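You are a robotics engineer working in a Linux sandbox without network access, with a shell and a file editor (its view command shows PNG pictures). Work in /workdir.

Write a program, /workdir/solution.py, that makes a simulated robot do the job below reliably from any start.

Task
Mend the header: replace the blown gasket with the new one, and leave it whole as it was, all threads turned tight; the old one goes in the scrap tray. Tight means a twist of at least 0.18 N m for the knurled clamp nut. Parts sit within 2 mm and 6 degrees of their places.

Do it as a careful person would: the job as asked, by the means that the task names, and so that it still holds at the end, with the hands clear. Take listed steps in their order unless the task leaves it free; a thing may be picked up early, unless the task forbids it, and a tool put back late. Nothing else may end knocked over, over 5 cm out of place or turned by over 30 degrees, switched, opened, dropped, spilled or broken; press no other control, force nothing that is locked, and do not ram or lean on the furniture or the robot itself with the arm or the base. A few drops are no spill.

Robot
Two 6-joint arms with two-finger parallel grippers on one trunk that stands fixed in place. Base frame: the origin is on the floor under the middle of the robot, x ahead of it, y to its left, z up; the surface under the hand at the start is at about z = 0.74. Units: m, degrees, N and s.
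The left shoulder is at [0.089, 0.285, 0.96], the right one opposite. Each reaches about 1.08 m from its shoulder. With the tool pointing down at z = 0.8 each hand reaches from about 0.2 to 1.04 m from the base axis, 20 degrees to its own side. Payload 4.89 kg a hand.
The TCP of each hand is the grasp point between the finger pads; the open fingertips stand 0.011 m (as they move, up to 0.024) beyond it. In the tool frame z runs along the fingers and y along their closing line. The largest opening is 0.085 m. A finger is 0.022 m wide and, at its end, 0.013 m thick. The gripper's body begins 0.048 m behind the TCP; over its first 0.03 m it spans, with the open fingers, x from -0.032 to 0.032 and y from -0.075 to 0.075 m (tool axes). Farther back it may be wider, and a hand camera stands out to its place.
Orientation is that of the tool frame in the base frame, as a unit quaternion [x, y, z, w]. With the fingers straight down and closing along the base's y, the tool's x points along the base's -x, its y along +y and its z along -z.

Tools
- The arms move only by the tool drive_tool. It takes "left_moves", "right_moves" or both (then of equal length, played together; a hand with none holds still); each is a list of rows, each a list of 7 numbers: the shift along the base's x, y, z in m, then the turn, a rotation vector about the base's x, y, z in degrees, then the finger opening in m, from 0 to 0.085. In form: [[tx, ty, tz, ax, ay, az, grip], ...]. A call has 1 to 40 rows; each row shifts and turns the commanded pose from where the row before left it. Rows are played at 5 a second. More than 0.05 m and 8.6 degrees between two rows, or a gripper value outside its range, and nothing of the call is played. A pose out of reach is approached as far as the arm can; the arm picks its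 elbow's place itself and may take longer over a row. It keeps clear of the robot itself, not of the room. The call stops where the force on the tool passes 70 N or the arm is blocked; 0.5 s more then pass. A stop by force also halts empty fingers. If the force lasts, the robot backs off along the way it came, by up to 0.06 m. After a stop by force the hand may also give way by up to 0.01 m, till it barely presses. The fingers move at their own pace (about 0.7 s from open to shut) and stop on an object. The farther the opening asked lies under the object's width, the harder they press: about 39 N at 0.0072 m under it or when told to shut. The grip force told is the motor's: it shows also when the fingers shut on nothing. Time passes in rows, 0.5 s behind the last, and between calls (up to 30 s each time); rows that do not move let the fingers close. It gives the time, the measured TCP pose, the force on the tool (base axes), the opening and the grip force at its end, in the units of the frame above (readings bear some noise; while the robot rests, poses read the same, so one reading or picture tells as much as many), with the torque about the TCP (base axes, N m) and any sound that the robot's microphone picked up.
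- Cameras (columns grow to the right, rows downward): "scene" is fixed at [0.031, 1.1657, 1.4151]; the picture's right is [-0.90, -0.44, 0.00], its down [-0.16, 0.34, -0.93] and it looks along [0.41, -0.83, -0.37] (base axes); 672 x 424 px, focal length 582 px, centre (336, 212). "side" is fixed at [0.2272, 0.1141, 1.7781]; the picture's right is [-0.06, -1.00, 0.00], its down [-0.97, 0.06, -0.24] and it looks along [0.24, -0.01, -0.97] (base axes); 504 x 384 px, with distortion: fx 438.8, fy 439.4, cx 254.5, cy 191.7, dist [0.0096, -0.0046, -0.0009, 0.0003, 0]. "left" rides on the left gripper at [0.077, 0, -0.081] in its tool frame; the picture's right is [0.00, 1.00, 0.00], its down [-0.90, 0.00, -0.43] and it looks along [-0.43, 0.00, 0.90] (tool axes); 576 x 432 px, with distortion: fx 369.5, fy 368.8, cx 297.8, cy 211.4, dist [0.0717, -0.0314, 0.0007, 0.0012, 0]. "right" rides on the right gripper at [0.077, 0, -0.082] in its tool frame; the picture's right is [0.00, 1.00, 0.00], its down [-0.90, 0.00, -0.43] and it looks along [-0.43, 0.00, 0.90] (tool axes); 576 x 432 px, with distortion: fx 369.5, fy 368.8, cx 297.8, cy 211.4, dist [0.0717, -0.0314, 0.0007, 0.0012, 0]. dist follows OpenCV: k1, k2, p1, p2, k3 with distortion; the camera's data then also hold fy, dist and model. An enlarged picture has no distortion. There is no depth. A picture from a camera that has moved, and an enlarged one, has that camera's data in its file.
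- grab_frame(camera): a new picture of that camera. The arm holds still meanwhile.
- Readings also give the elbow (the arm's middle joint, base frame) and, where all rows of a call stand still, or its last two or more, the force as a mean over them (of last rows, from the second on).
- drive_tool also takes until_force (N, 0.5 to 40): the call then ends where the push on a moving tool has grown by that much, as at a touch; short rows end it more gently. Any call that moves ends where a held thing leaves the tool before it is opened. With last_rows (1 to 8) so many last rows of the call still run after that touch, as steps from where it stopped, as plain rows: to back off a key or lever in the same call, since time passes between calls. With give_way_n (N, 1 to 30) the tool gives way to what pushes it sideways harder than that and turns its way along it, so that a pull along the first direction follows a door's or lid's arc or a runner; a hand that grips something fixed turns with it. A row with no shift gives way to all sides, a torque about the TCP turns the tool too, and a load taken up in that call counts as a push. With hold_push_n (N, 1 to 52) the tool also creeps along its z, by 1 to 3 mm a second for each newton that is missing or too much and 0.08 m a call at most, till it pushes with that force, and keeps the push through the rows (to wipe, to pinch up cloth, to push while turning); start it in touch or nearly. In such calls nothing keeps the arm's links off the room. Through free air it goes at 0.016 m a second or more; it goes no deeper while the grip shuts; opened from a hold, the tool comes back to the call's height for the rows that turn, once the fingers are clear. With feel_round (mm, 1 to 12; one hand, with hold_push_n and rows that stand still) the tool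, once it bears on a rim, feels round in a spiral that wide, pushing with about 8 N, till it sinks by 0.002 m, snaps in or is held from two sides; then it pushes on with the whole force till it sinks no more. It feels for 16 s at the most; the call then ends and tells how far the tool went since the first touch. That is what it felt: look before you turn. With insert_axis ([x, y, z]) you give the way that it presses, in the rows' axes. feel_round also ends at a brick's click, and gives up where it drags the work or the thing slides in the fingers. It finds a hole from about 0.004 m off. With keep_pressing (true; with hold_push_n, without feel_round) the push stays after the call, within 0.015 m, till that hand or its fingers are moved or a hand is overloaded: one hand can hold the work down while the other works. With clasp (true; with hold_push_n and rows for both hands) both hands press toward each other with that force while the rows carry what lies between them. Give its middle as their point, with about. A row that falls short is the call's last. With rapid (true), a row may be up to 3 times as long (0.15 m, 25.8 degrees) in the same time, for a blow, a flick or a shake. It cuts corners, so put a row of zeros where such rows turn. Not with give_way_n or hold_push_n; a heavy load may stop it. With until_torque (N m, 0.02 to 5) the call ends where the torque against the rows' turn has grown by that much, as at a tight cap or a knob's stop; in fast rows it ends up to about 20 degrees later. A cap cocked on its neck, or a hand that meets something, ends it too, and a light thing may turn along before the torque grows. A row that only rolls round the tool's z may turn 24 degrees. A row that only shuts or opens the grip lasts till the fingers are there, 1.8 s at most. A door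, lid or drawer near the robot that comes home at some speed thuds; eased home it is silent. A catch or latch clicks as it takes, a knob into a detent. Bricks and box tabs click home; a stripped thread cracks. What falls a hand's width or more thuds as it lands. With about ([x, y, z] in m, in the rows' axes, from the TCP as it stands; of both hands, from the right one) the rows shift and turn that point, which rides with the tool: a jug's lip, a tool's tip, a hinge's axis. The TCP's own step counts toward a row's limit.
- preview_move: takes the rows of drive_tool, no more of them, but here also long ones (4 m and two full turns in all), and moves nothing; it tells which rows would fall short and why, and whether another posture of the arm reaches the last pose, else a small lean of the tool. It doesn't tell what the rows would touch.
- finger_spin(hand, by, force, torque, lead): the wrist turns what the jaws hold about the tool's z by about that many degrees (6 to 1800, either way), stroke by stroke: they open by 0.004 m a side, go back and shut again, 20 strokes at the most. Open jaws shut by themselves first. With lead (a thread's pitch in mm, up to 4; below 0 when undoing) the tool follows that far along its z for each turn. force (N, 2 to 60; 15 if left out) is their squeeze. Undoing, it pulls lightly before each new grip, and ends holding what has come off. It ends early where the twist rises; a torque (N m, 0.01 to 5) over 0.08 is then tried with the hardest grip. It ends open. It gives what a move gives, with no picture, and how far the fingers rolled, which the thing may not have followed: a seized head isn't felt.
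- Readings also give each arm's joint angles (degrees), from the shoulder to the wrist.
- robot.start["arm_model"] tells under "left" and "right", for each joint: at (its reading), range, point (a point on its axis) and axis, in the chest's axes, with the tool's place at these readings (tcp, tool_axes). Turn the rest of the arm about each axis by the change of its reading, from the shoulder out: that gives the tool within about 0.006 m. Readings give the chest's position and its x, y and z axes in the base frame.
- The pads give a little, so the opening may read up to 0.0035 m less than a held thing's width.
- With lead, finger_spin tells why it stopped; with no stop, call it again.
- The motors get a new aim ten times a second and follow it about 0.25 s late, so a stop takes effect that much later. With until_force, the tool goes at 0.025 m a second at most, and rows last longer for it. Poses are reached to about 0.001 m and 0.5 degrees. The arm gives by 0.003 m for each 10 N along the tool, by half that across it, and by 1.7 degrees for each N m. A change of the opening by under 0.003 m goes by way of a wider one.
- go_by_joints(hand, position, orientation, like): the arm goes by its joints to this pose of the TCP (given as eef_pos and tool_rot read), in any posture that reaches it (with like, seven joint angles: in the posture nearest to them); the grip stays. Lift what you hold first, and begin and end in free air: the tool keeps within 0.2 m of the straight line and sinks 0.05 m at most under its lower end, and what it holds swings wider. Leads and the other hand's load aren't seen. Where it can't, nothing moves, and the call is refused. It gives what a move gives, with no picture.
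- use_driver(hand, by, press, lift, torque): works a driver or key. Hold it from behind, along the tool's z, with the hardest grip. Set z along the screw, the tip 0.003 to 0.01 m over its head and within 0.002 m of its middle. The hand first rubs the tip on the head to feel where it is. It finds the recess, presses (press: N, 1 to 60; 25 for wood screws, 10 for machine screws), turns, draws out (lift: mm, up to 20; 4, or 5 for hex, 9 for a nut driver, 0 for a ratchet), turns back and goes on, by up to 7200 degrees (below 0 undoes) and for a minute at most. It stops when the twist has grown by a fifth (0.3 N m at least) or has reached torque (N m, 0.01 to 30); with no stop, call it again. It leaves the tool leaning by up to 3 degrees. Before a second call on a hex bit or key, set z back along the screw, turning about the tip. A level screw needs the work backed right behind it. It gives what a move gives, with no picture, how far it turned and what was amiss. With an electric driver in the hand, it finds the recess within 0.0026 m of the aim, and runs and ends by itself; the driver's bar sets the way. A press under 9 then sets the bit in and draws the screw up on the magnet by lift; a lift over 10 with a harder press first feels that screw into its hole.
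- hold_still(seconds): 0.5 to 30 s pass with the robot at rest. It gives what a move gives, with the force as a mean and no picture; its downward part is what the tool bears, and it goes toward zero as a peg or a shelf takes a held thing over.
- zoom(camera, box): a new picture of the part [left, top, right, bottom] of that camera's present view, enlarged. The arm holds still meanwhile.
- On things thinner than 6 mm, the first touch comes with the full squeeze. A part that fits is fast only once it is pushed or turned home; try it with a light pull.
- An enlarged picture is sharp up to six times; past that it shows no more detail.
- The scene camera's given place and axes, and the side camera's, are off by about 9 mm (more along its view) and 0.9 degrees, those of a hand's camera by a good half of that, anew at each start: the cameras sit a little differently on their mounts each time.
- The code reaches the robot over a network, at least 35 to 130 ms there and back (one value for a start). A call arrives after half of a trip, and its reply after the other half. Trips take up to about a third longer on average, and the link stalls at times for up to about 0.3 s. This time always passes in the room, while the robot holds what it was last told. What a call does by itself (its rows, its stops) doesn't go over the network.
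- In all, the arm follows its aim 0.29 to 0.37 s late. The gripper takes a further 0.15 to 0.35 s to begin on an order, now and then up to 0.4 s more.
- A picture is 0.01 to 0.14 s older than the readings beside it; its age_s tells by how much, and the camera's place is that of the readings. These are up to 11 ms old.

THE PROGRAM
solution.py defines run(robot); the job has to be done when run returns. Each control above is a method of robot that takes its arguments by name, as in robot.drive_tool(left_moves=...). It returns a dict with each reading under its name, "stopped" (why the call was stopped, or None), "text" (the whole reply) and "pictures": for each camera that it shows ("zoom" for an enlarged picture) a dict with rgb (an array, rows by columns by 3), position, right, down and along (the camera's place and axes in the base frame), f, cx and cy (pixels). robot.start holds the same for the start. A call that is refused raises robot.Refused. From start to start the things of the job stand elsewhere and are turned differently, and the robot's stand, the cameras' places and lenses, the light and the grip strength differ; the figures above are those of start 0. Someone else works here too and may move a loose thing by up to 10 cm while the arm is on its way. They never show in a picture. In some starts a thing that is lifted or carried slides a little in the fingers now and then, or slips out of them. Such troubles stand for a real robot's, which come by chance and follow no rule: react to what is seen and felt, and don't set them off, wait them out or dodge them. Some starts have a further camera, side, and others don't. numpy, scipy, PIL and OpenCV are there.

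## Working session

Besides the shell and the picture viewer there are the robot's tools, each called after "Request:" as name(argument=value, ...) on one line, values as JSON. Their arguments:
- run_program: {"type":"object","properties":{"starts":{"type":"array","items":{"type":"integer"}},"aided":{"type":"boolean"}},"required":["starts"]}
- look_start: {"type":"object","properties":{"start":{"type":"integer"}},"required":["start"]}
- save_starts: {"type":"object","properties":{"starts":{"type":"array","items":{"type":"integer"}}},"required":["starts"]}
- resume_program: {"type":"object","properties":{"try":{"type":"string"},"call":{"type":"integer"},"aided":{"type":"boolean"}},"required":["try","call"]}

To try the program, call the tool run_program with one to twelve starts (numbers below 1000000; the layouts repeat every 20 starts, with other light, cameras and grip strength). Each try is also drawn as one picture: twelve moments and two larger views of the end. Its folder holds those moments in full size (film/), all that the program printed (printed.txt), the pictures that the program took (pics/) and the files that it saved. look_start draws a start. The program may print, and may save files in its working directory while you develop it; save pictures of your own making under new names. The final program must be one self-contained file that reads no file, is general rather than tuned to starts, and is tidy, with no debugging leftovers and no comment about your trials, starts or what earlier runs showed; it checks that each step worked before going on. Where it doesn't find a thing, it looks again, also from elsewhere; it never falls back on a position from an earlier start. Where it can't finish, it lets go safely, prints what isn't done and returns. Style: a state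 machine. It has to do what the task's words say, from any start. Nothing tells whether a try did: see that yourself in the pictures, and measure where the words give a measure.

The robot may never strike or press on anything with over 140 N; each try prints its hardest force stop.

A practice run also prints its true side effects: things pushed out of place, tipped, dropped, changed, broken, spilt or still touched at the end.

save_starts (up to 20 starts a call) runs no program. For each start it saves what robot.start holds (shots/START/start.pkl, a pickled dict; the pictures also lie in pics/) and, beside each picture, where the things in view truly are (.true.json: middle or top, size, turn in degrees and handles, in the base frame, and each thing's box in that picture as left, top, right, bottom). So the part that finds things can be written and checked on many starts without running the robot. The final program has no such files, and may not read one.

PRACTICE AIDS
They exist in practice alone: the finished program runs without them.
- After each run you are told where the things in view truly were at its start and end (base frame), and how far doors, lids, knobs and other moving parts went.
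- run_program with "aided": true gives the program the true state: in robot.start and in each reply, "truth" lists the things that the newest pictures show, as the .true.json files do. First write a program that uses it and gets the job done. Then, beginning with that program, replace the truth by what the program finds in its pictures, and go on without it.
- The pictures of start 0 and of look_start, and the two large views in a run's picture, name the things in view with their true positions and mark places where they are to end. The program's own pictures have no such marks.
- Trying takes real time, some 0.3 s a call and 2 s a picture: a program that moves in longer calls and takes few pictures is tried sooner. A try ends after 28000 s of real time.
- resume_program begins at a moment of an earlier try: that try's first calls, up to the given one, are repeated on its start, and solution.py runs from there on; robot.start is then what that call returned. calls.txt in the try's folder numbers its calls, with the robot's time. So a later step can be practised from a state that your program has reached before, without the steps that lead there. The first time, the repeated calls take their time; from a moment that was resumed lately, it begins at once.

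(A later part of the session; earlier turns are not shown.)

```bash
cd /workdir/dev; sed -n 1,400p job.py
```

```text
# ---------------------------------------------------------------- the job

TRAVEL = 0.15
TWISTS = (0.3, 0.3, 0.24)  # asked of a nut till one is reached: weak pads may slip before the higher one
LEANS = (0, 10, -10, 15, -15, 20, -20, 25, -25)
LEAN_RANGE, TIPPING = (-25, 60), 68
CRAMPED = 1000
DRAWN_BACK = Pose([0, 0, -0.04])
FINGER_ROOM = Shape([Prism(rounded_box(11, 34, 2), 0, 20)], [ring(rounded_box(11, 34, 2), 20)])

# A pose of the hand, how dear it is, and its use: to "work" with the part, "turn" it up, "shift" it, or only "look".
Grip = namedtuple("Grip", "cost hand use", defaults=["work"])


def righting_lean(held):
    """The lean of the hand that brings a part held so nearest to upright."""
    return np.clip((lean_for(held.R.apply(UP)) + 90) % 360 - 90, *LEAN_RANGE)


class Part:
    """A loose thing: its place on the header, where it was last seen, and where it is to wait."""

    def __init__(self, name, kind, place=None, pose=None):
        self.name, self.kind, self.shape = name, kind, kind.shape
        self.place, self.pose, self.spot = place, pose, None

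    def alike(self, pose):
        """The poses that look the same as this one."""
        return [pose * Pose(R=turn("z", angle)) for angle in range(0, 360, max(30, self.shape.period))]

    def on_studs(self, pose=None):
        if not self.place:
            return False
        off = self.place.inv() * (pose or self.pose)
        half = self.shape.period / 2
        return (np.hypot(*off.p[:2]) < 0.003 and (half < 1 or abs((off.yaw + half) % (2 * half) - half) < 5)
                and -0.003 < off.p[2] < STUD_TOP - self.kind.seat and off.tilt < 25)

    def as_expected(self, pose):
        return self.on_studs(pose) or self.pose.apart(pose) < 0.006 and abs(self.pose.tilt - pose.tilt) < 10

    def gap(self):
        """How high over its place on the header it is."""
        return self.pose.p[2] - self.place.p[2]


class Job:
    """A state machine: each state is a method that returns the next one."""

    def __init__(self, robot):
        self.robot, self.arm = robot, Arm(robot, "left")
        self.mount = self.arm.pose.inv() * camera_pose(robot.start["pictures"]["left"])
        self.wood, self.header, self.bench = WOOD, None, None
        self.views, self.parts, self.steps, self.bad_grips, self.drags = [], [], [], [], []
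        self.old = self.tray = self.rest = None
        self.part = self.goal = self.held = self.use = None
        self.tries = self.stops = 0

    def run(self):
        state = self.find_header
        try:
            while state:
                try:
                    state = state()
                except Slipped:
                    state = self.recover
                except Stopped:
                    self.stops += 1
                    if self.stops > 3 or not self.part:
                        raise
                    state = self.back_off
        except (Trouble, self.robot.Refused, ValueError, cv2.error) as trouble:
            self.give_up(trouble)

    def count_try(self, failure, limit=24):
        self.tries += 1
        if self.tries > limit:
            raise Trouble(failure)

    @property
    def level(self):
        """The height of the bench."""
        return self.header.p[2]

    def standing(self, without=None):
        """The shapes and poses of what is known to stand on the bench."""
        things = [(BASE, self.header)] + [(REST, self.rest)] * bool(self.rest)
        return things + [(part.shape, self.arm.pose * self.held if self.held and part is self.part else part.pose)
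                         for part in self.parts if part is not without and part.pose]

    def fixed(self, without):
        """The same but for the gasket's rest, whose place is only guessed."""
        return [thing for thing in self.standing(without) if thing[0] is not REST]

    # ---- looking

    def look(self):
        picture = self.robot.grab_frame(camera=self.arm.hand)["pictures"][self.arm.hand]
        return View(picture, self.arm.pose, self.arm.read("opening"), self.mount, self.wood)

    def look_at(self, point, distance, yaw=0, lean=0):
        """A picture with the fingers pointing at a place; leant outward if the arm needs that."""
        axis = unit(np.cross(point - self.arm.chain.point[0], UP))
        for outward in range(0, 50, 5):
            R = Rot.from_rotvec(axis * outward, degrees=True) * hand_rotation(yaw, lean)
            pose = Pose(point - R.apply([0, 0, distance]), R)
            if self.arm.reaches(pose):
                self.arm.move(pose, rest=2)
                break
        return self.look()

    def overviews(self):
        """Pictures from high up of the bench round the header, one after the other."""
        for dx, dy, lean in ((-0.17, -0.02, 20), (-0.17, -0.22, 20), (-0.13, -0.12, 5),
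                             (-0.17, 0.15, 20), (-0.02, -0.1, 20), (-0.02, 0.08, 20), (-0.3, -0.1, 20)):
            yield self.look_at(self.header.p + [dx, dy, 0], 0.33, lean=lean)

    def onto_bench(self, view, part, pose):
        """The pose that looks the same from the camera, but has the part touch the bench."""
        sight = pose.apply(part.shape.middle) - view.eye
        return Pose(pose.p + sight * (self.level - part.shape.bottom(pose)) / sight[2], pose.R)

    def credible(self, view, part, seen):
        """Whether a sighting is clear, has the part's colour, and is of a place where the part can be."""
        core = seen.pose.apply(part.shape.core)
        beyond = core.mean(0) + 0.04 * unit(core.mean(0) - view.eye)
        twins = [(other.shape, other.pose) for other in self.parts if other.kind is part.kind and other is not part]
        taken = clearance(core, self.fixed(part)).min() < -0.003 or hidden(beyond, view.eye, twins)
        astray = self.bench and not self.bench.inland(core).any()
        return (seen.support > 0.45 and view.painted(part.shape, seen.pose) > max(0.25, 1.05 - seen.support)
                and (part.on_studs(seen.pose) or not taken) and not astray)

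    def confirm(self, view, part, guess, freedom=(4, 4, 3, 2, 2, 12)):
        """A sighting of the part, if the picture shows it near this pose."""
        view = view.behind(self.fixed(part))
        seen = fit([view], part.shape, guess, freedom)
        if seen.support < 0.3:
            return None
        if part.on_studs(seen.pose):
            centred = Pose([*part.place.p[:2], seen.pose.p[2]], seen.pose.R)
            seen = fit([view], part.shape, centred, np.minimum(freedom, (0.3, 0.3, 4, 2, 2, 4)))
        elif part.shape.bottom(seen.pose) < self.level + 0.003:
            seen = fit([view], part.shape, self.onto_bench(view, part, seen.pose), (2, 2, 0, 0, 0, 2), FINE)
        return seen if self.credible(view, part, seen) else None

    def guesses(self, view, part):
        """Poses worth trying for a part, the likelier kinds first: where it was, on the studs, lying on the bench."""
        if part.pose:
            yield [part.pose]
        if self.bench and part.place:
            yield [part.place.raised(height) for height in np.arange(0, STUD_TOP - part.kind.seat, 0.006)]
        if part.kind is NUT:
            places = chain(*(self.likely(view, part, lie) for lie in NUT.lies if lie[0] % 180 == 0))
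            yield (way for pose in places if view.painted(part.shape, pose) > 0.25
                   for way in self.all_ways(view, part, pose))
        else:
            yield chain(*(self.likely(view, part, lie) for lie in part.kind.lies))

    def likely(self, view, part, lie):
        """The likeliest poses in the whole picture of the part lying in one way."""
        axis, height = view.axes[:, 2], view.eye[2] - self.level
        lying = Pose(view.eye - axis * height / axis[2], turn("xy", lie[:2]))
        return sweep(view, part.shape, lying.raised(self.level + lie[2] - part.shape.bottom(lying)), 0.9 * height, 4)

    def all_ways(self, view, part, pose):
        """Each way in which a small round part can lie at this place in the picture."""
        for roll, pitch, _ in part.kind.lies:
            for yaw in range(0, 360, 30 if roll % 180 else 360):
                R = turn("xyz", (roll, pitch, yaw)) * pose.R.inv()
                yield self.onto_bench(view, part, pose.turned(R, pose.apply(part.shape.middle)))

    def askew(self, view, part):
        """Poses that fit the picture's patches of the part's colour, in any orientation and on other things too."""
        (colour, paint), = part.shape.paint
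        others, found = self.standing(part), []
        pixels = np.linalg.norm(paint - paint.mean(0), axis=1).max() * view.lens[0, 0] / (view.eye[2] - self.level)
        lines = [view.eye + np.outer(self.level + np.arange(0.012, 0.1, 0.02) - view.eye[2], sight / sight[2])
                 for sight in view.patches(colour, pixels)]
        lines = [line[(self.bench.inland(line) > 0) & ~hidden(line, view.eye, others)] for line in lines]
        for line in islice((line for line in lines if len(line)), 3):
            for point in line[(line[:, 2] < self.level + 0.04) | (clearance(line, others) < 0.025)]:
                found += tumble(view, part.shape, point, 8)
        poses = []
        for _, pose in sorted(found, key=lambda pair: -pair[0])[:24]:
            if pose.tilt > 90 and not part.kind.handles:
                pose = pose.turned(Rot.from_rotvec(pose.R.apply([np.pi, 0, 0])), pose.apply(part.shape.middle))
            pose, support = fit([view], part.shape, pose, (5, 5, 10, 10, 10, 10), (4, 3, 3, 2, 2, 1.3))
            if support > 0.45 and not any(pose.apart(other) < 0.004 and pose.angle(other) < 8 for other in poses):
                poses.append(pose)
        return poses

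    def triangulate(self, views, part, poses):
        """The best sighting in two pictures, starting from poses that fit the first one."""
        views, found = [view.behind(self.fixed(part)) for view in views], []
        for pose in poses:
            sight = unit(pose.p - views[0].eye)
            found += [fit(views, part.shape, Pose(pose.p + sight * way, pose.R), (5, 5, 5, 8, 8, 8), (4, 3, 2))
                      for way in (-0.012, 0, 0.012)]
        found = [fit(views, part.shape, seen.pose, (4, 4, 4, 8, 8, 8))
                 for seen in sorted(found, key=lambda seen: -seen.support)[:6]]
        return best_of(seen for seen in found if all(self.credible(view, part, seen) for view in views))

    def spot(self, view, part):
        """The best sighting of the part in a picture, if there is one."""
        best = None
        for guesses in self.guesses(view, part):
            seen = best_of(self.confirm(view, part, guess) for guess in guesses)
            if seen and (not best or seen.support > best.support + 0.05):
                best = seen
            if best and best.support > 0.7:
                break
        return best

    def spot_askew(self, view, part):
        """A sighting of a part that lies anyhow, made sure of by a second look from well aside."""
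        poses = self.askew(view, part)
        if not poses:
            return None
        middle, choices = poses[0].apply(part.shape.middle), []
        for yaw in range(0, 360, 30):
            hand = self.aloft(Pose(middle, hand_rotation(yaw)))
            alike = unit((hand * self.mount).p - middle) @ unit(view.eye - middle)
            choices.append(Grip(40 * self.unseen(poses[0], hand) + 300 * max(0, alike - 0.87), hand))
        self.travel(self.best_hand(choices).hand)
        return self.triangulate([view, self.look()], part, poses)

    def search(self, part, *views):
        """Finds a part in these pictures, or else from higher up."""
        for pictures in chain([views], ([view] for view in self.overviews())):
            seen = best_of(self.spot(view, part) for view in pictures)
            if seen and len(pictures) > 1 and part.kind is not TRAY:
                seen = fit(pictures, part.shape, seen.pose, (8, 8, 8, 0.5, 0.5, 4), (6, 5, 4, 3, 2, *FINE))
            if part is self.part and not (seen and (seen.support > 0.65 or part.as_expected(seen.pose))):
                seen = self.spot_askew(pictures[0], part) or seen
            if seen:
                part.pose = min(part.alike(seen.pose), key=(part.pose or self.header).angle)
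                if (part.kind is NEW_GASKET and abs(part.pose.p[2] - self.level - REST_TOP) < 0.005
                        and part.pose.tilt < 4):
                    self.rest = Pose([*part.pose.p[:2], self.level], turn("z", part.pose.yaw))
                return
        raise Trouble(f"the {part.name} is nowhere to be seen")

    def see_hold(self, view=None):
        """Measures how the part lies in the fingers now; it may have slid, or swung about their closing line."""
        hand, view, best = self.arm.pose, view or self.look(), None
        for swing in (0, 20, -20, 40, -40, 60, -60):
            guess = hand * self.held.turned(turn("y", swing), UP * PAD)
            seen = track(view, self.part.shape, guess, (6, 1, 6, 4, 6, 4), hand.R)
            if seen.support > (max(0.6, best.support + 0.05 if best else 0) if swing else 0.5):
                best = seen
            if best and best.support > 0.78:
                break
        if best:
            self.held = hand.inv() * best.pose
        self.part.pose = hand * self.held
        return bool(best)

    # ---- choosing poses

    def aloft(self, hand):
        """This pose of the hand at a height at which it and its load clear what stands on the bench."""
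        below = max(0.025, -self.part.shape.bottom(Pose(R=hand.R) * self.held) if self.held else 0)
        top = max(shape.top(pose) for shape, pose in self.standing(self.part if self.held else None))
        return hand.raised(max(self.level + TRAVEL, top + 0.012 + below) - hand.p[2])

    def in_reach(self, hand):
        """Whether the hand can come down to this pose from above."""
        return self.arm.gets_to(self.aloft(hand), hand.p[2])

    def unseen(self, pose, hand):
        """The share of the part in this pose that other things hide from the camera."""
        return hidden(pose.apply(self.part.shape.points[::5]), (hand * self.mount).p, self.standing(self.part)).mean()

    def best_hand(self, choices, opening=None):
        """Of some poses of the hand: the cheapest that is in reach, has room, is upright and needs the least turn."""
        opening = self.part.kind.wide if opening is None else opening
        standing, solid = self.standing(self.part), gripper(opening)
        tips, body = finger_points(opening), hand_points(opening)
        in_the_way = standing if self.held or not opening else self.standing()
        corners, best = np.vstack([pose.apply(shape.points) for shape, pose in in_the_way]), None
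        for cost, hand, use in sorted(choices, key=lambda grip: grip.cost):
            if best and cost >= best.cost:
                break
            q = self.arm.chain.solve(self.aloft(hand))
            if q is None or not self.arm.reaches(hand):
                continue
            cost += 0.2 * (180 - hand.tilt) + 0.01 * abs(q[-1] - self.arm.joints[-1])
            for points, wanted, weight in ((tips, 8, 0.2), (body, 20, 0.07)):
                cost += weight * max(0, wanted - self.bench.room(hand.apply(points), standing) / MM) ** 2
            cost += CRAMPED * any(min(clearance(at.apply(tips), in_the_way).min(),
                                      clearance(corners, [(solid, at)]).min()) < 0
                                  for at in map(hand.raised, (0, 0.015, 0.03)))
            if (not best or cost < best.cost) and self.in_reach(hand):
                best = Grip(cost, hand, use)
        if not best:
            raise Trouble(f"the hand cannot reach where it must for the {self.part.name}")
        return best

    def grip_at(self, point, yaw, lean):
        """The hand's pose that has the ends of its pads at a point, or as near as the bench allows."""
        R = hand_rotation(yaw, lean)
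        hand = Pose(point - R.apply([0, 0, PAD]), R)
        return hand.raised(max(0, self.level + 0.0014 - hand.apply(finger_points(self.part.kind.wide))[:, 2].min()))

    def working_grips(self, pose):
        """The grips from above by which a part that is about upright goes onto the header."""
        kind = self.part.kind
        for lean in LEANS:
            for angle in range(0, 360, 30 if kind is NUT else 180):
                point = pose.apply(UP * (kind.hold - PAD)) + UP * 0.008 * abs(np.sin(np.radians(lean)))
                hand = self.grip_at(point, pose.yaw + angle, lean)
                yield Grip(0.3 * (180 - (hand.inv() * pose).tilt), hand)

    def other_grips(self, pose):
        """The grips by which a fallen part can be turned up, and dearer ones that only serve to shift it."""
        for same, (point, axis), lean in product(self.part.alike(pose), self.part.kind.handles, (-25, -18, -11, 0, 15)):
            x, y, z = same.R.as_matrix()[:, axis]
            for yaw in np.degrees(np.arctan2(x, -y)) + np.array([0, 180]) if abs(z) < 0.45 else ():
                hand = self.grip_at(same.apply(np.multiply(point, MM)), yaw, lean)
                held = hand.inv() * same
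                turned = Pose(R=hand_rotation(0, righting_lean(held))) * held
                ends_up = self.threads(held) if self.part.kind is YOKE else turned.tilt < 30
                if ends_up or righting_lean(held) - lean > TIPPING and turned.R.apply([0, 1, 0])[2] > 0.9:
                    yield Grip(30 + 0.4 * turned.tilt, hand, "turn")
                else:
                    yield Grip(50 + 0.4 * same.tilt, hand, "shift")

    def threads(self, held):
        """Whether a part held so can go straight onto the studs."""
        over = Pose([*self.part.place.p[:2], self.level + STUD_TOP - 0.016], self.part.place.R)
        return (held.tilt > 112 and abs(held.R.apply(UP)[1]) < 0.2
                and any(self.arm.reaches(same * held.inv()) for same in self.part.alike(over)))

    def best_grip(self):
        """The best pose of the hand to grip the part, or else to look at it; one that has failed comes last."""
        part, choices = self.part, []
        if part.pose.tilt < 25 or not part.kind.handles:
            choices += self.working_grips(part.pose)
        if not part.on_studs():
            choices += self.other_grips(part.pose)
            above = part.pose.apply(part.shape.middle) + UP * 0.1
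            choices += [Grip(CRAMPED, Pose(above, hand_rotation(yaw)), "look") for yaw in range(0, 360, 60)]
        choices += [Grip(cost + 4, hand.raised(0.004), use) for cost, hand, use in choices]
        return self.best_hand(Grip(cost + 15 * self.unseen(part.pose, hand) + 8 * self.failures(hand), hand, use)
                              for cost, hand, use in choices)

    def failures(self, hand):
        return sum(bad.apart(hand) < 0.006 and bad.angle(hand) < 20 for bad in self.bad_grips)

    def way_out(self, points):
        """The direction in which to slide the part: not yet tried from here, not blocked, and toward the most room."""
        points, standing = points + UP * (self.level - points[:, 2].min()), self.standing(self.part)

        def drawbacks(way):
            tried = any(pose.apart(self.part.pose) < 0.008 and way @ other > 0.8 for pose, other in self.drags)
            here, there = (clearance(points + way * step, standing).min() for step in (0, 0.012))
            return (tried, there < min(0, here) - 0.002,
                    sum(self.bench.crowding(points + way * step, standing) for step in (0.02, 0.035, 0.05)))

        return min((turn("z", angle).apply([1, 0, 0]) for angle in range(0, 360, 15)), key=drawbacks)

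    def hand_for(self, pose):
        """The best pose of the hand that puts the held part so; turned end for end only if need be."""
        return self.best_hand(Grip(8 * (i > 0 and self.part.kind is not NUT), same * self.held.inv())
                              for i, same in enumerate(self.part.alike(pose))).hand

    def make_room(self, part, lying, hands, yaws=(0, 45, -45, 90, -90, 135, -135, 180), keep=True):
        """How to shift and turn a part and poses of the hand, given round the header's foot, to where all have room.

        The spots kept for other parts are left free if that can be done.
        """
        things = self.standing(part if self.held else None) + [(HEADER, self.header)]
        kept = [(shape, other.spot) for other in self.parts if keep and other.spot and other is not part
                for shape in (other.shape, FINGER_ROOM)]
        whole = np.vstack([finger_points(part.kind.wide), hand_points(part.kind.wide)])
        thing, hand = lying.apply(part.shape.points[::2]), np.vstack([hand.apply(whole) for hand in hands])
        refused = []
        for spot in self.bench.spots(thing - self.header.p, hand - self.header.p, yaws, things + kept):
            shift = spot * Pose(-self.header.p)
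            if np.hypot(*spot.p[:2]) < 0.27 or any(spot.apart(other) < 0.035 and spot.angle(other) < 20
                                                   for other in refused):
                continue
            if all(self.arm.reaches(shift * hand) and self.in_reach(shift * hand) for hand in hands):
                return shift
            refused.append(spot)
        if kept:
            return self.make_room(part, lying, hands, yaws, False)
        raise Trouble(f"there is no room on the bench for the {part.name}")

    # ---- moving

    def rise(self):
        if self.arm.aim.p[2] < self.aloft(self.arm.aim).p[2] - 0.003:
            self.arm.go(self.aloft(self.arm.aim), 0.02, rest=1)

    def travel(self, hand):
        """Goes, high enough, to straight above a pose of the hand."""
        self.rise()
```

```bash
cd /workdir/dev; sed -n 400,831p job.py
```

```text
        self.rise()
        self.arm.go(self.aloft(hand), 0.02 if self.held else 0.03, rest=2)

    def come_down(self, hand, free):
        """Comes down to a pose from above, feeling its way for the last stretch; true if it got about there."""
        if self.arm.aim.p[2] > hand.p[2] + free:
            self.arm.go(hand.raised(free), 0.02)
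        self.arm.feel(hand.p[2], 6, 0.004)
        return self.arm.pose.p[2] < hand.p[2] + 0.0055

    def set_down(self, hand, floor):
        """Lowers the held part to this pose of the hand and lets go; false if something holds it over the floor."""
        self.arm.go(hand.raised(0.05), 0.02)
        if not self.arm.feel(hand.p[2] + 0.006, 5, 0.004):
            self.arm.feel(hand.p[2] - 0.005, 4, 0.0015)
        if self.arm.pose.p[2] > hand.p[2] + (3 + 0.7 * self.tries) * MM:
            if not self.see_hold() or self.part.shape.bottom(self.part.pose) > floor + 0.003:
                return False
        self.let_go()
        return True

    def slide_to(self, z):
        """Takes the held part straight up or down, easing it where it binds; true if it got there."""
        for _ in range(4):
            if not self.arm.feel(z, 12, 0.005):
                return True
            back = np.sign(self.arm.aim.p[2] - z) * 0.002
            self.arm.drive([[*way, self.arm.grip] for way in ([0, 0, back, 0, 0, 0], [0, 0, 0, 0.7, 0.7, 0],
                                                             [0, 0, 0, -1.4, -1.4, 0], [0, 0, 0, 0.7, 0.7, 0])])
        return False

    def take_hold(self, use="work"):
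        if not self.arm.shut(self.part.kind.tight):
            self.arm.open(self.part.kind.wide)
            return False
        self.arm.loaded, self.use = True, use
        held = self.arm.pose.inv() * self.part.pose
        axis = held.R.apply(UP)
        self.held = held.turned(Rot.align_vectors(axis * [1, 0, 1], axis)[0], UP * PAD)  # the pads set it square
        return True

    def let_go(self):
        """Opens the fingers and takes the hand up; one that leans far is drawn back first."""
        self.part.pose, self.held = self.arm.pose * self.held, None
        self.arm.open(self.part.kind.wide)
        if self.arm.aim.tilt < 145:
            self.arm.move(self.arm.aim * DRAWN_BACK, 0.01)
        self.draw_up()

    def draw_up(self):
        """Takes the hand up and sets it upright if it leans far."""
        self.rise()
        if self.arm.aim.tilt < 145:
            self.arm.go(upright(self.arm.aim))

    # ---- states: getting to know the bench

    def find_header(self):
        other = Arm(self.robot, "right")
        other.move(Pose([0.45, -0.5, 1.1], other.aim.R))
        self.arm.reply = other.reply
        for x, y in ((0.45, 0.1), (0.65, 0.1), (0.3, 0.1), (0.5, 0.4), (0.5, -0.15)):
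            view = self.look_at(np.array([x, y, BENCH_Z]), 0.41)
            for guess in sweep(view, HEADER, Pose([x + 0.12, y, BENCH_Z]), 0.45, 3):
                pose, support = fit([view], HEADER, guess, (10, 10, 8, 0, 0, 8), (5, 4, 3, 2, 1.5))
                if support > 0.5 and view.painted(HEADER, pose) > 0.5:
                    self.header = Pose([*pose.p[:2], BENCH_Z], pose.R)
                    return self.measure_header
        raise Trouble("the header is nowhere to be seen")

    def measure_header(self):
        """Looks at the header from all round: that tells how the camera sits, and then where the studs are."""
        self.views = list(islice(self.overviews(), 3))
        stands = ((0.17, 0, 0), (0.11, 0, -25), (0.12, 0, 18), (0.11, -60, 0),
                  (0.1, 45, 0), (0.12, 90, -25), (0.1, 90, 0))
        close = [self.look_at(self.header.p + UP * 0.06, *stand) for stand in stands]
        self.views += close
        self.mount, agreeing = calibrate(self.views, self.mount)
        tints = close[0].tint.reshape(-1, 2)
        self.wood = np.median(tints[np.linalg.norm(tints - WOOD, axis=1) < 0.15], axis=0)
        for view in self.views:
            view.wood = self.wood
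        guess = best_of(fit(close, HEADER, pose, (6, 6, 6, 0, 0, 5), (5, 4, 3))
                        for pose in sweep(close[0], HEADER, self.header, 0.04, 1) + [self.header])
        self.header, support = fit(close, HEADER, guess.pose, (5, 5, 5, 0, 0, 5))
        if agreeing > 300 and support > 0.5:
            return self.survey_bench
        self.count_try("the header cannot be measured", 3)
        return self.find_header

    def survey_bench(self):
        """Finds the new gasket and the tray, and keeps room for the parts that come off."""
        def seated(name, kind, x=0):
            place = self.header * Pose([x * MM, 0, kind.seat])
            return Part(name, kind, place, place)

        nuts = [seated(name, NUT, x) for name, x in zip(("first nut", "second nut"), STUDS[::-1])]
        yoke, casting, self.old = seated("yoke", YOKE), seated("casting", CASTING), seated("old gasket", OLD_GASKET)
        new, self.tray = Part("new gasket", NEW_GASKET, self.old.place), Part("scrap tray", TRAY)
        self.parts = [*nuts, yoke, casting, self.old, new, self.tray]
        self.steps = ([(part, "the bench") for part in (*nuts, yoke, casting)] + [(self.old, "the tray")]
                      + [(part, "the header") for part in (new, casting, yoke, *nuts, nuts[0])])
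        for part in (new, self.tray):
            self.search(part, *self.views[:3])
        self.bench = Bench(self.header.p, self.views, self.standing())
        for part in (casting, yoke, *nuts):
            part.spot = self.make_room(part, self.header, [self.header * Pose(UP * part.kind.hold, DOWN)]) * self.header
        return self.begin_step

    # ---- states: taking one part to its goal

    def begin_step(self):
        if not self.steps:
            return self.finish
        (self.part, self.goal), self.tries, self.bad_grips, self.drags = self.steps[0], 0, [], []
        return self.find

    def end_step(self):
        self.part.spot = self.part.pose if self.goal == "the bench" else None
        self.steps.pop(0)
        return self.begin_step

    def find(self):
        """Looks at the part from right above it, and decides what it needs."""
        part, expected = self.part, self.part.pose
        self.count_try(f"the {part.name} does not get to {self.goal}")
        self.arm.grip = part.kind.wide
        self.travel(self.best_grip().hand)
        self.search(part, self.look())
        if part.pose.apart(expected) > 0.015 or self.arm.pose.p[2] > self.level + 2 * TRAVEL:
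            return self.find
        if part.kind is NUT and part.on_studs():
            return self.unscrew if self.goal == "the bench" else self.screw_down
        return self.end_step if self.arrived() else self.grasp

    def arrived(self):
        part = self.part
        if self.goal == "the header":
            return part.on_studs() and part.gap() < (2.5 + 0.5 * self.tries) * MM and part.pose.tilt < 4
        if self.goal == "the tray":
            return (np.abs((self.tray.pose.inv() * part.pose).apply(part.shape.points)) < [0.07, 0.05, 0.022]).all()
        return part.pose.apart(part.spot) < 0.02 and part.pose.p[2] < self.level + 0.003 and part.pose.tilt < 8

    def grasp(self):
        part, (cost, hand, use) = self.part, self.best_grip()
        if not part.on_studs() and (cost >= CRAMPED or len(self.bad_grips) > 3):
            if part.kind.handles:
                return self.drag
            if use == "look" or len(self.bad_grips) > 7:
                raise Trouble(f"the fingers get no hold of the {part.name}")
        if np.linalg.norm((hand.p - self.arm.aim.p)[:2]) > 0.01 or hand.angle(self.arm.aim) > 8:
            self.travel(hand)
        self.bad_grips.append(hand)
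        if not self.come_down(hand, 0.04):
            return self.find
        self.arm.settle(hand.p, level=True)
        seen = self.confirm(self.look(), part, part.pose, (3, 3, 1, 1, 1, 3))
        if not seen or seen.pose.apart(part.pose) > 0.005:
            return self.find
        if not part.on_studs():
            self.arm.settle(hand.p + seen.pose.p - part.pose.p, level=True)
        part.pose = seen.pose
        if not self.take_hold(use):
            return self.find
        self.bad_grips.pop()
        return self.lift

    def drag(self):
        """Slides a part that the fingers cannot get round toward the open bench, with their shut tips pressed on it."""
        part, arm = self.part, self.arm
        points, choices = part.pose.apply(part.shape.points), []
        at_tray = clearance(points, [(TRAY.shape, self.tray.pose)]).min() < 0.003
        way = self.way_out(points)
        self.drags.append((part.pose, way))
        for place, yaw, lean in product(part.pose.apply([part.shape.middle, *part.shape.core[::3]]),
                                        range(0, 360, 45), (0, 15, -15)):
            near, R = points[np.linalg.norm((points - place)[:, :2], axis=1) < 0.024], hand_rotation(yaw, lean)
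            hand = Pose([*place[:2], near[:, 2].max()] - R.apply([0, 0, fingertip(0)]), R)
            choices.append(Grip(400 * np.linalg.norm(place - points.mean(0)) + 8 * self.failures(hand), hand))
        hand = self.best_hand(choices, 0).hand
        self.bad_grips = [hand]
        arm.open(0)
        self.travel(hand)
        self.come_down(hand.raised(-0.02), 0.04)
        if arm.pose.p[2] > hand.p[2] - 0.018:
            arm.wipe(way * (0.02 if at_tray else 0.06), 3 if at_tray else 7)
            part.pose = Pose(part.pose.p + (arm.pose.p - hand.p) * [1, 1, 0], part.pose.R)
        self.rise()
        if at_tray:  # it is loose, and may have come along
            self.search(self.tray, self.look())
        return self.find

    def lift(self):
        part, start = self.part, self.arm.aim
        if part.kind is CASTING and part.on_studs() and self.old.on_studs():
            self.shed_gasket()
        if not self.slide_to(self.aloft(start).p[2]):
            self.arm.feel(start.p[2], 8)
            self.let_go()
            return self.find
        return self.carry

    def carry(self):
        """Looks at how the part is held, and sends it on its way."""
        self.arm.drive(self.arm.still())
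        self.see_hold()
        if self.part.kind is YOKE and self.use == "turn" and self.threads(self.held):
            return self.put_on  # held by a leg it would topple on the bench; the studs keep it upright
        if self.use != "work" or self.held.tilt < 148:
            return self.set_right
        return {"the header": self.put_on, "the bench": self.lay_down, "the tray": self.scrap}[self.goal]

    def shed_gasket(self):
        """Makes sure that the old gasket shows on the seat; if it clings to the casting, the studs rub it off."""
        part, across, grip = self.part, self.header.R.apply([0, 0.004, 0]), self.arm.grip
        seat = self.header.apply(np.vstack([ring(lozenge(17 + out, 8 + out), 31, 1)[:, :3] for out in (0, 2)]))
        for rub in ([*across, 0, 0, 0], [*-across, 0, 0, 0], [0, 0, 0, 0, 0, 4], [0, 0, 0, 0, 0, -4]) * 4:
            self.slide_to(self.hand_height(0.049))
            self.arm.drive(self.arm.still())
            view = self.look()
            self.see_hold(view)
            bare = seat[view.behind([(BASE, self.header), (part.shape, part.pose),
                                     (self.old.shape, part.pose.raised(-0.003))]).shows(seat)]
            if len(bare) > 2 and view.colour("rust", bare).mean() > view.colour("steel", bare).mean():
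                return
            self.slide_to(self.hand_height(0.008))
            self.arm.drive([[*rub, grip]] + [[0, 0, 0.004, 0, 0, 0, grip]] * 5 + [[*np.negative(rub), grip]])
        raise Trouble("the old gasket does not come off the casting")

    def hand_height(self, gap):
        """The height of the hand at which the held part is this far over its place on the header."""
        return self.part.place.p[2] + gap - self.arm.pose.R.apply(self.held.p)[2]

    def set_right(self):
        """Sets a fallen part down in the open: turned toward upright or, if only shifted, where that can follow."""
        part, lean, hand = self.part, lean_of(self.arm.aim), None
        self.count_try(f"the {part.name} cannot be set upright")
        best = lean if self.use == "shift" else righting_lean(self.held)
        for end in [best] + [end for end in (best - 8, best - 16) if end - lean >= TIPPING]:
            leant = Pose(R=hand_rotation(0, end))
            points = np.vstack([(leant * self.held).apply(part.shape.points),
                                leant.apply(finger_points(self.arm.read("opening")))])
            leant.p = self.header.p - [*points[:, :2].mean(0), points[:, 2].min()]
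            lying = leant * self.held
            next_grips = sorted(self.other_grips(lying), key=lambda grip: grip.cost) if self.use == "shift" else []
            hands = [leant, leant * DRAWN_BACK] + [grip.hand for grip in next_grips[:1]]
            with suppress(Trouble):
                hand = self.make_room(part, lying, hands, range(0, 360, 15), False) * leant
                break
        if not hand:
            raise Trouble(f"there is no room on the bench to turn the {part.name} up")
        self.travel(upright(hand))
        self.travel(hand)
        if self.set_down(hand, self.level):
            return self.find
        self.bench.blocked.append((FINGER_ROOM, Pose([*hand.p[:2], self.level], turn("z", upright(hand).yaw))))
        self.draw_up()
        return self.carry

    def lay_down(self):
        part = self.part
        self.count_try(f"the {part.name} cannot be laid down")
        lying = Pose(self.header.p, turn("z", part.pose.yaw))
        part.spot = self.make_room(part, lying, [lying * self.held.inv()]) * lying
        if self.lay_at(part.spot):
            return self.find
        self.bench.blocked.append((FINGER_ROOM, part.spot))
        return self.lay_down

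    def scrap(self):
        self.count_try(f"the {self.part.name} does not go into the tray")
        expected = self.tray.pose
        self.travel(self.hand_for(expected))
        self.search(self.tray, self.look())
        floor = Pose([*self.tray.pose.p[:2], self.level + TRAY_FLOOR], turn("z", self.tray.pose.yaw))
        return self.find if self.tray.pose.apart(expected) < 0.015 and self.lay_at(floor) else self.scrap

    def lay_at(self, goal):
        """Lays the held part down and lets go of it; false if something is in the way."""
        part = self.part
        self.travel(self.hand_for(goal))
        self.see_hold()
        hand = self.hand_for(goal)
        hand = hand.raised(max(0, goal.p[2] - hand.apply(finger_points(self.arm.read("opening")))[:, 2].min()))
        if not self.set_down(hand, goal.p[2]):
            return False
        part.pose = part.pose.raised(goal.p[2] - part.pose.p[2])
        return True

    def put_on(self):
        """Threads the held part over the studs and takes it down to its place; failing that, has it gripped afresh."""
        part, tips = self.part, self.level + STUD_TOP
        for aside in ((0, 0), (0, 0), (1, 0), (-1, 0), (0, 1), (0, -1)):
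            over = Pose([*part.place.p[:2] + np.multiply(aside, MM), tips + 0.005], part.place.R)
            if self.thread_on(over):
                break
        else:
            return self.lay_down if self.use == "work" else self.set_right
        seated = self.arm.pose.p[2] - (part.gap() if self.use == "work" else 0.008)
        for force in (4,) if part.kind is NUT else (6, 6, 6):
            self.arm.feel(seated - 0.002, force, 0.003)
            if self.arm.pose.p[2] < seated + 0.002:
                break
        self.let_go()
        if part.kind is not NUT:
            part.pose = min(part.alike(part.place), key=part.pose.angle)
        return self.find

    def thread_on(self, over):
        """Brings the held part to this pose over the studs and lowers it; true if they have entered its holes."""
        if self.part.pose.apart(over) > 0.02:
            self.travel(self.hand_for(over))
        for _ in range(3):
            before = self.held
            self.see_hold()
            hand = self.hand_for(over)
            if hand.apart(self.arm.pose) < 0.001 and before.apart(self.held) < 0.001:
                break
            self.arm.go(hand, 0.01)
            self.arm.settle(hand.p)
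        for force in (6, 6, 8):
            if not self.arm.feel(hand.p[2] - 0.011, force):
                break
        if self.see_hold() and self.part.pose.p[2] < over.p[2] - 0.0085 and self.part.pose.tilt < 8:
            return True
        self.arm.go(hand.raised(0.005), 0.005)
        return False

    def over_nut(self, sense):
        """Brings the open hand round a nut on its stud, the wrist wound back for a stroke in this sense."""
        part = self.part
        hand = upright(Pose([*part.place.p[:2], part.pose.p[2] + NUT.hold + 0.001], self.arm.aim.R))
        self.travel(hand)
        self.arm.drive(self.arm.roll(-sense * self.arm.wrist_room(-sense)))
        if not self.come_down(Pose(hand.p, self.arm.aim.R), 0.02):
            return False
        self.arm.settle(hand.p)
        return True

    def regrip(self, degrees):
        """Rows that let go of the nut, turn back and grip it again."""
        return self.arm.still(NUT.wide) + self.arm.roll(degrees, grip=NUT.wide) + self.arm.still(NUT.tight)

    def unscrew(self):
        """Turns the nut up its stud stroke by stroke, till a light pull lifts it."""
        part, arm = self.part, self.arm
        if not self.over_nut(1) or not arm.shut(NUT.tight):
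            arm.open(NUT.wide)
            return self.find
        stroke, risen = arm.wrist_room(1), part.gap()
        while risen < STUD_TOP - NUT.seat - 0.004:
            arm.drive(arm.roll(stroke, PITCH))
            risen += PITCH * stroke / 360
            z = arm.aim.p[2]
            if risen > 0.006 and arm.holding:
                if not arm.feel(arm.pose.p[2] + 0.004, 5, 0.001):
                    part.pose = part.place.raised(risen + 0.004)
                    return self.lift if self.take_hold() else self.find
                arm.go(arm.aim.raised(z - arm.aim.p[2]))
            arm.drive(self.regrip(-stroke))
        arm.open(NUT.wide)
        return self.find

    def screw_down(self):
        """Runs the nut down its stud and, once it is seen to sit on the yoke, turns it tight."""
        part, arm = self.part, self.arm
        if not self.over_nut(-1):
            return self.find
        stroke, left = arm.wrist_room(-1), part.gap()
        if left > 0.0008 and arm.shut(NUT.tight):
            arm.go(arm.aim.raised(-0.001))
            while not arm.drive(arm.roll(-stroke, PITCH, pace=23.5 if left > 0.0015 else 14), until_torque=0.15):
                left -= PITCH * stroke / 360
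                if left < -0.002:
                    break
                arm.drive(self.regrip(stroke))
            arm.open(NUT.wide)
            arm.drive(arm.roll(max(0, arm.wrist_room(1) - 150)) + arm.still())
        seen = self.confirm(self.look(), part, part.place.raised(max(0, left)), (0.3, 0.3, 4, 0.3, 0.3, 0))
        part.pose = seen.pose if seen else part.pose
        if not seen or part.gap() > 0.0015:
            return self.find
        arm.settle(part.place.p + UP * (NUT.hold + 0.001))
        part.pose = part.place
        return self.end_step if any(map(arm.tighten, TWISTS)) else self.find

    def recover(self):
        """The part has left the fingers: it is looked for where it fell, and so is whatever it may have struck."""
        print(f"The {self.part.name} has left the fingers; looking for it.")
        self.let_go()
        self.arm.drive(self.arm.still())
        self.search(self.part, self.look())
        if not self.part.on_studs():
            views = list(islice(self.overviews(), 3))
            for other in self.parts:
                if other is not self.part and not other.on_studs():
                    with suppress(Trouble):
                        self.search(other, *views)
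        return self.find

    def back_off(self):
        """A move was stopped: the hand goes up and begins that part's move anew."""
        print(f"A move for the {self.part.name} was stopped; backing off.")
        self.arm.move(self.arm.aim.raised(0.03), 0.01)
        return self.carry if self.held else self.find

    def finish(self):
        """Takes the hand away and checks the whole."""
        self.arm.open(NUT.wide)
        self.rise()
        view = self.look_at(self.header.p + UP * 0.06, 0.17, lean=-15)
        pose, support = fit([view], HEADER, self.header, (2, 2, 2, 0, 0, 2))
        whole = support > 0.5 and pose.apart(self.header) < 0.002 and view.painted(HEADER, pose) > 0.5
        print("The header is mended." if whole else "All steps are done, but the header does not look as it did.")
        return None

    def give_up(self, trouble):
        """Sets down what the hand holds, takes the hand away and tells what is left."""
        self.arm.loaded = False
        with suppress(Trouble, self.robot.Refused):
            if self.held:
                self.arm.feel(self.level + 0.02, 5, 0.004)
                self.let_go()
            elif self.bench:
                self.arm.open(max(self.arm.grip, NUT.wide))
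                self.rise()
        left = ", ".join(f"{part.name} to {goal}" for part, goal in dict.fromkeys(self.steps)) or "the whole job"
        print(f"Stopped: {trouble}. Not done: {left}.")


def run(robot):
    Job(robot).run()
```

```bash
cd /workdir/dev; cat t40.py; cat off.py; cat lib.py; cat t5.py; nproc
```

```text
from off import *
import glob,re
for run,tag in [('039_start68','p035'),('039_start70','p032'),('048_start86','p036'),('048_start98','p052'),('048_start98','p054')]:
    L=open(f'../runs/{run}/trace.txt').read().split('\n'); i=[k for k,l in enumerate(L) if 'pic '+tag in l][0]
    print(run,tag,[l[8:95] for l in L[i+1:i+4] if 'fit' in l], [l for l in L[:i] if 'GRASP' in l][-1][30:])
from lib import *
src=open('hook.py').read(); exec(src[src.index('def _pp'):src.index('def run(robot)')].replace('_json','json'))
START=pickle.load(open('../shots/0/start.pkl','rb'))
def offline(run,call):
    S=json.load(open(f'../runs/{run}/states.json')); k=max(int(k) for k in S['states'] if int(k)<=call); d=S['states'][str(k)]; d['bench']=S['bench']
    class Rb: start=START
    j=Job(Rb()); _restore(j,d); j.arm.gets_to=lambda *a:True; return j
def show(j):
    t0=time.time(); g=j.best_grip(); return g,'%s cost %4.0f yaw %4.0f lean %3.0f at %s %.1fs'%(g.use,g.cost,(upright(g.hand).yaw)%360-180,lean_of(g.hand),(j.part.pose.inv().apply(g.hand.apply([0,0,PAD]))*1e3).round(),time.time()-t0)
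import sys,glob,pickle,os,json,time
exec(''.join(open(f'/workdir/dev/{n}.py').read() for n in ('geo','shapes','see','motion','bench','job')))
SHAPES={'new gasket':NEW_GASKET.shape,'old gasket':OLD_GASKET.shape,'casting':CASTING.shape,'yoke':YOKE.shape,'nut':NUT.shape,'tray':TRAY.shape}
np.set_printoptions(suppress=True,linewidth=200,precision=2)
def files(run,tag): return sorted(glob.glob(f'/workdir/runs/{run}/p*_{tag}.pkl'))
def pk(f):
    p=pickle.load(open(f,'rb'))
    if p['rgb'].ndim<3: p['rgb']=cv2.imdecode(p['rgb'],1)
    return p
def mount(run):
    f=f'/workdir/runs/{run}/mount2.json'
    if not os.path.exists(f):
        V=[load(x,Pose()) for x in files(run,'[sv]?')]; m=V[0].hand.inv()*camera_pose(pk(files(run,'s0')[0]))
        for v in V: v.set_mount(m)
        m,n=calibrate(V,m); json.dump([*m.p,*m.R.as_quat()],open(f,'w'))
    m=json.load(open(f)); return Pose(m[:3],Rot.from_quat(m[3:]))
def load(f,m=None):
    p=pk(f)
    if 'mount' in p:
        q=pk(sorted(glob.glob(os.path.dirname(f)+'/p*.pkl'))[-1]) if int(os.path.basename(f)[1:4])<14 else p
        v=View(p,Pose(p['tcp'],Rot.from_quat(p['quat'])),p['opening'],Pose(q['mount'][:3],Rot.from_quat(q['mount'][3:])),q['wood']); v.truth=p['truth']; v.name='/'.join(f.split('/')[-2:])[4:-4]; v.opening=p['opening']; return v
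    pass; v=View(p,Pose(p['tcp'],Rot.from_quat(p['quat'])),p['opening'],mount(f.split('/')[-2]) if m is None else m,WOOD); v.truth=p['truth']; v.wood=wood(f.split('/')[-2]); v.name='/'.join(f.split('/')[-2:])[4:-4]; v.opening=p['opening']; return v
NAMES={'new gasket':'new gasket','old gasket':'blown gasket','casting':'header casting','yoke':'clamp yoke','nut':'knurled clamp nut','tray':'scrap tray'}
HALF={'new gasket':(0,0,1),'old gasket':(0,0,1),'casting':(0,29,16.5),'yoke':(0,0,17),'nut':(0,0,8),'tray':(0,0,4)}
def truth(v,k):
    return [Pose(t.get('centre') or t['top'],turn('z',t['yaw']))*Pose(-np.array(HALF[k])*MM) for t in v.truth or [] if t['name']==NAMES[k]]
def draw(v,items,sc=2,box=None):
    im=cv2.resize(v.rgb,None,fx=sc,fy=sc,interpolation=cv2.INTER_CUBIC)
    for sh,pose in items:
        e=sh.edges_from(pose.inv().apply(v.eye))[0]; e=e[v.shows(pose.apply(e))]
        for u in (v.project(pose.apply(e[:,:3]))+.5)*sc-.5: cv2.circle(im,tuple(np.round(u).astype(int).tolist()),1,(0,255,255) if sh.paint else (255,0,255),-1)
    if box: im=np.ascontiguousarray(im[int(box[1]*sc):int(box[3]*sc),int(box[0]*sc):int(box[2]*sc)])
    cv2.putText(im,v.name,(4,14),0,0.5,(255,255,0),1); return im
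def sheet(ims,cols,out='/workdir/pics/m.png'):
    ims=list(ims)
    while len(ims)%cols: ims.append(ims[0]*0)
    cv2.imwrite(out,np.vstack([np.hstack(ims[j:j+cols]) for j in range(0,len(ims),cols)])[:,:,::-1])
def diff(a,b,period=360):
    return np.r_[(a.p-b.p)*1e3,(a.yaw-b.yaw+period/2)%period-period/2,a.tilt]

import functools
@functools.cache
def wood(run):
    p=pk(files(run,'v0')[0]); t=View(p,Pose(),0.08,Pose(),WOOD).tint.reshape(-1,2); return np.median(t[np.linalg.norm(t-WOOD,axis=1)<0.15],0)

KEY={'firstnut':0,'secondnut':1,'yoke':2,'casting':3,'oldgasket':4,'newgasket':5}
TN=['nut','nut','yoke','casting','old gasket','new gasket','tray']
class FakeArm: pass
def mock(run):
    F=sorted(glob.glob(f'/workdir/runs/{run}/p*.pkl')); V=[load(f) for f in F if 'measureheader' in f][-10:]
    j=Job.__new__(Job); j.held=j.part=j.bench=j.rest=j.use=None; j.bad_grips=[]
    y=truth(V[3],'yoke')[0]; j.header=Pose([*y.p[:2],0.74],y.R); j.header=fit(V[3:],HEADER,j.header,(5,5,5,0,0,5)).pose
    def seated(name,kind,x=0): pl=j.header*Pose([x*MM,0,kind.seat]); return Part(name,kind,pl,pl)
    j.parts=[seated('first nut',NUT,35),seated('second nut',NUT,-35),seated('yoke',YOKE),seated('casting',CASTING),seated('old gasket',OLD_GASKET),seated('new gasket',NEW_GASKET),Part('scrap tray',TRAY)]
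    j.parts[5].pose=None; j.views=V; j.files=F; j.old,j.tray=j.parts[4],j.parts[6]
    return j
def sync(j,v,cur=None):
    for i,(p,n) in enumerate(zip(j.parts,TN)):
        T=truth(v,n)
        if n=='nut':
            if i==cur or cur not in (0,1):
                T=[t for t in T if t.apart(j.parts[1-i].pose)>0.01] if i==cur else [t for t in T if t.apart(p.pose)<0.01]
                if T: p.pose=min(T,key=p.pose.apart)
        elif T: p.pose=T[0]
from lib import *
import collections
R=collections.defaultdict(list)
for run in sys.argv[1:]:
    j=mock(run); t0=time.time()
    for i in (5,6):
        j.search(j.parts[i],*j.views[:3]); T=[t for v in j.views for t in truth(v,TN[i])][0]; R['survey',TN[i]].append([1,1,*diff(j.parts[i].pose,T,180)])
    j.bench=Bench(j.header.p,j.views,j.standing()); t1=time.time()
    for f in j.files:
        _,st,nm=os.path.basename(f)[:-4].split('_')
        if nm not in KEY or st=='finish': continue
        v=load(f); i=KEY[nm]; sync(j,v,i); p=j.parts[i]; T=p.pose
        if not truth(v,TN[i]): continue
        g=T.nudged(np.random.default_rng(len(f)).normal(size=6)*[1,1,1,0,0,1],Rot.identity())
        if st in ('find','grasp','screwdown'):
            s=j.confirm(v,p,g); key=st+(' studs' if p.on_studs() else ' bench')
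        else:
            s=track(v,p.shape,g,(6,1,6,2,6,4),v.hand.R); key='hand'
        if not s or s.support<0.5: print('miss',v.name); continue
        R[key,TN[i]].append([s.support,v.behind(j.standing(p)).painted(p.shape,s.pose),*diff(s.pose,T,p.shape.period)])
    print(run,'%.1f %.1f'%(t1-t0,time.time()-t1))
for k in sorted(R):
    a=np.array(R[k]); print('%-28s'%str(k),len(a),'sup',np.percentile(a[:,0],[0,50]),'paint %.2f'%a[:,1].min(),'mean',a[:,2:].mean(0),'max',np.abs(a[:,2:]).max(0))
2
```

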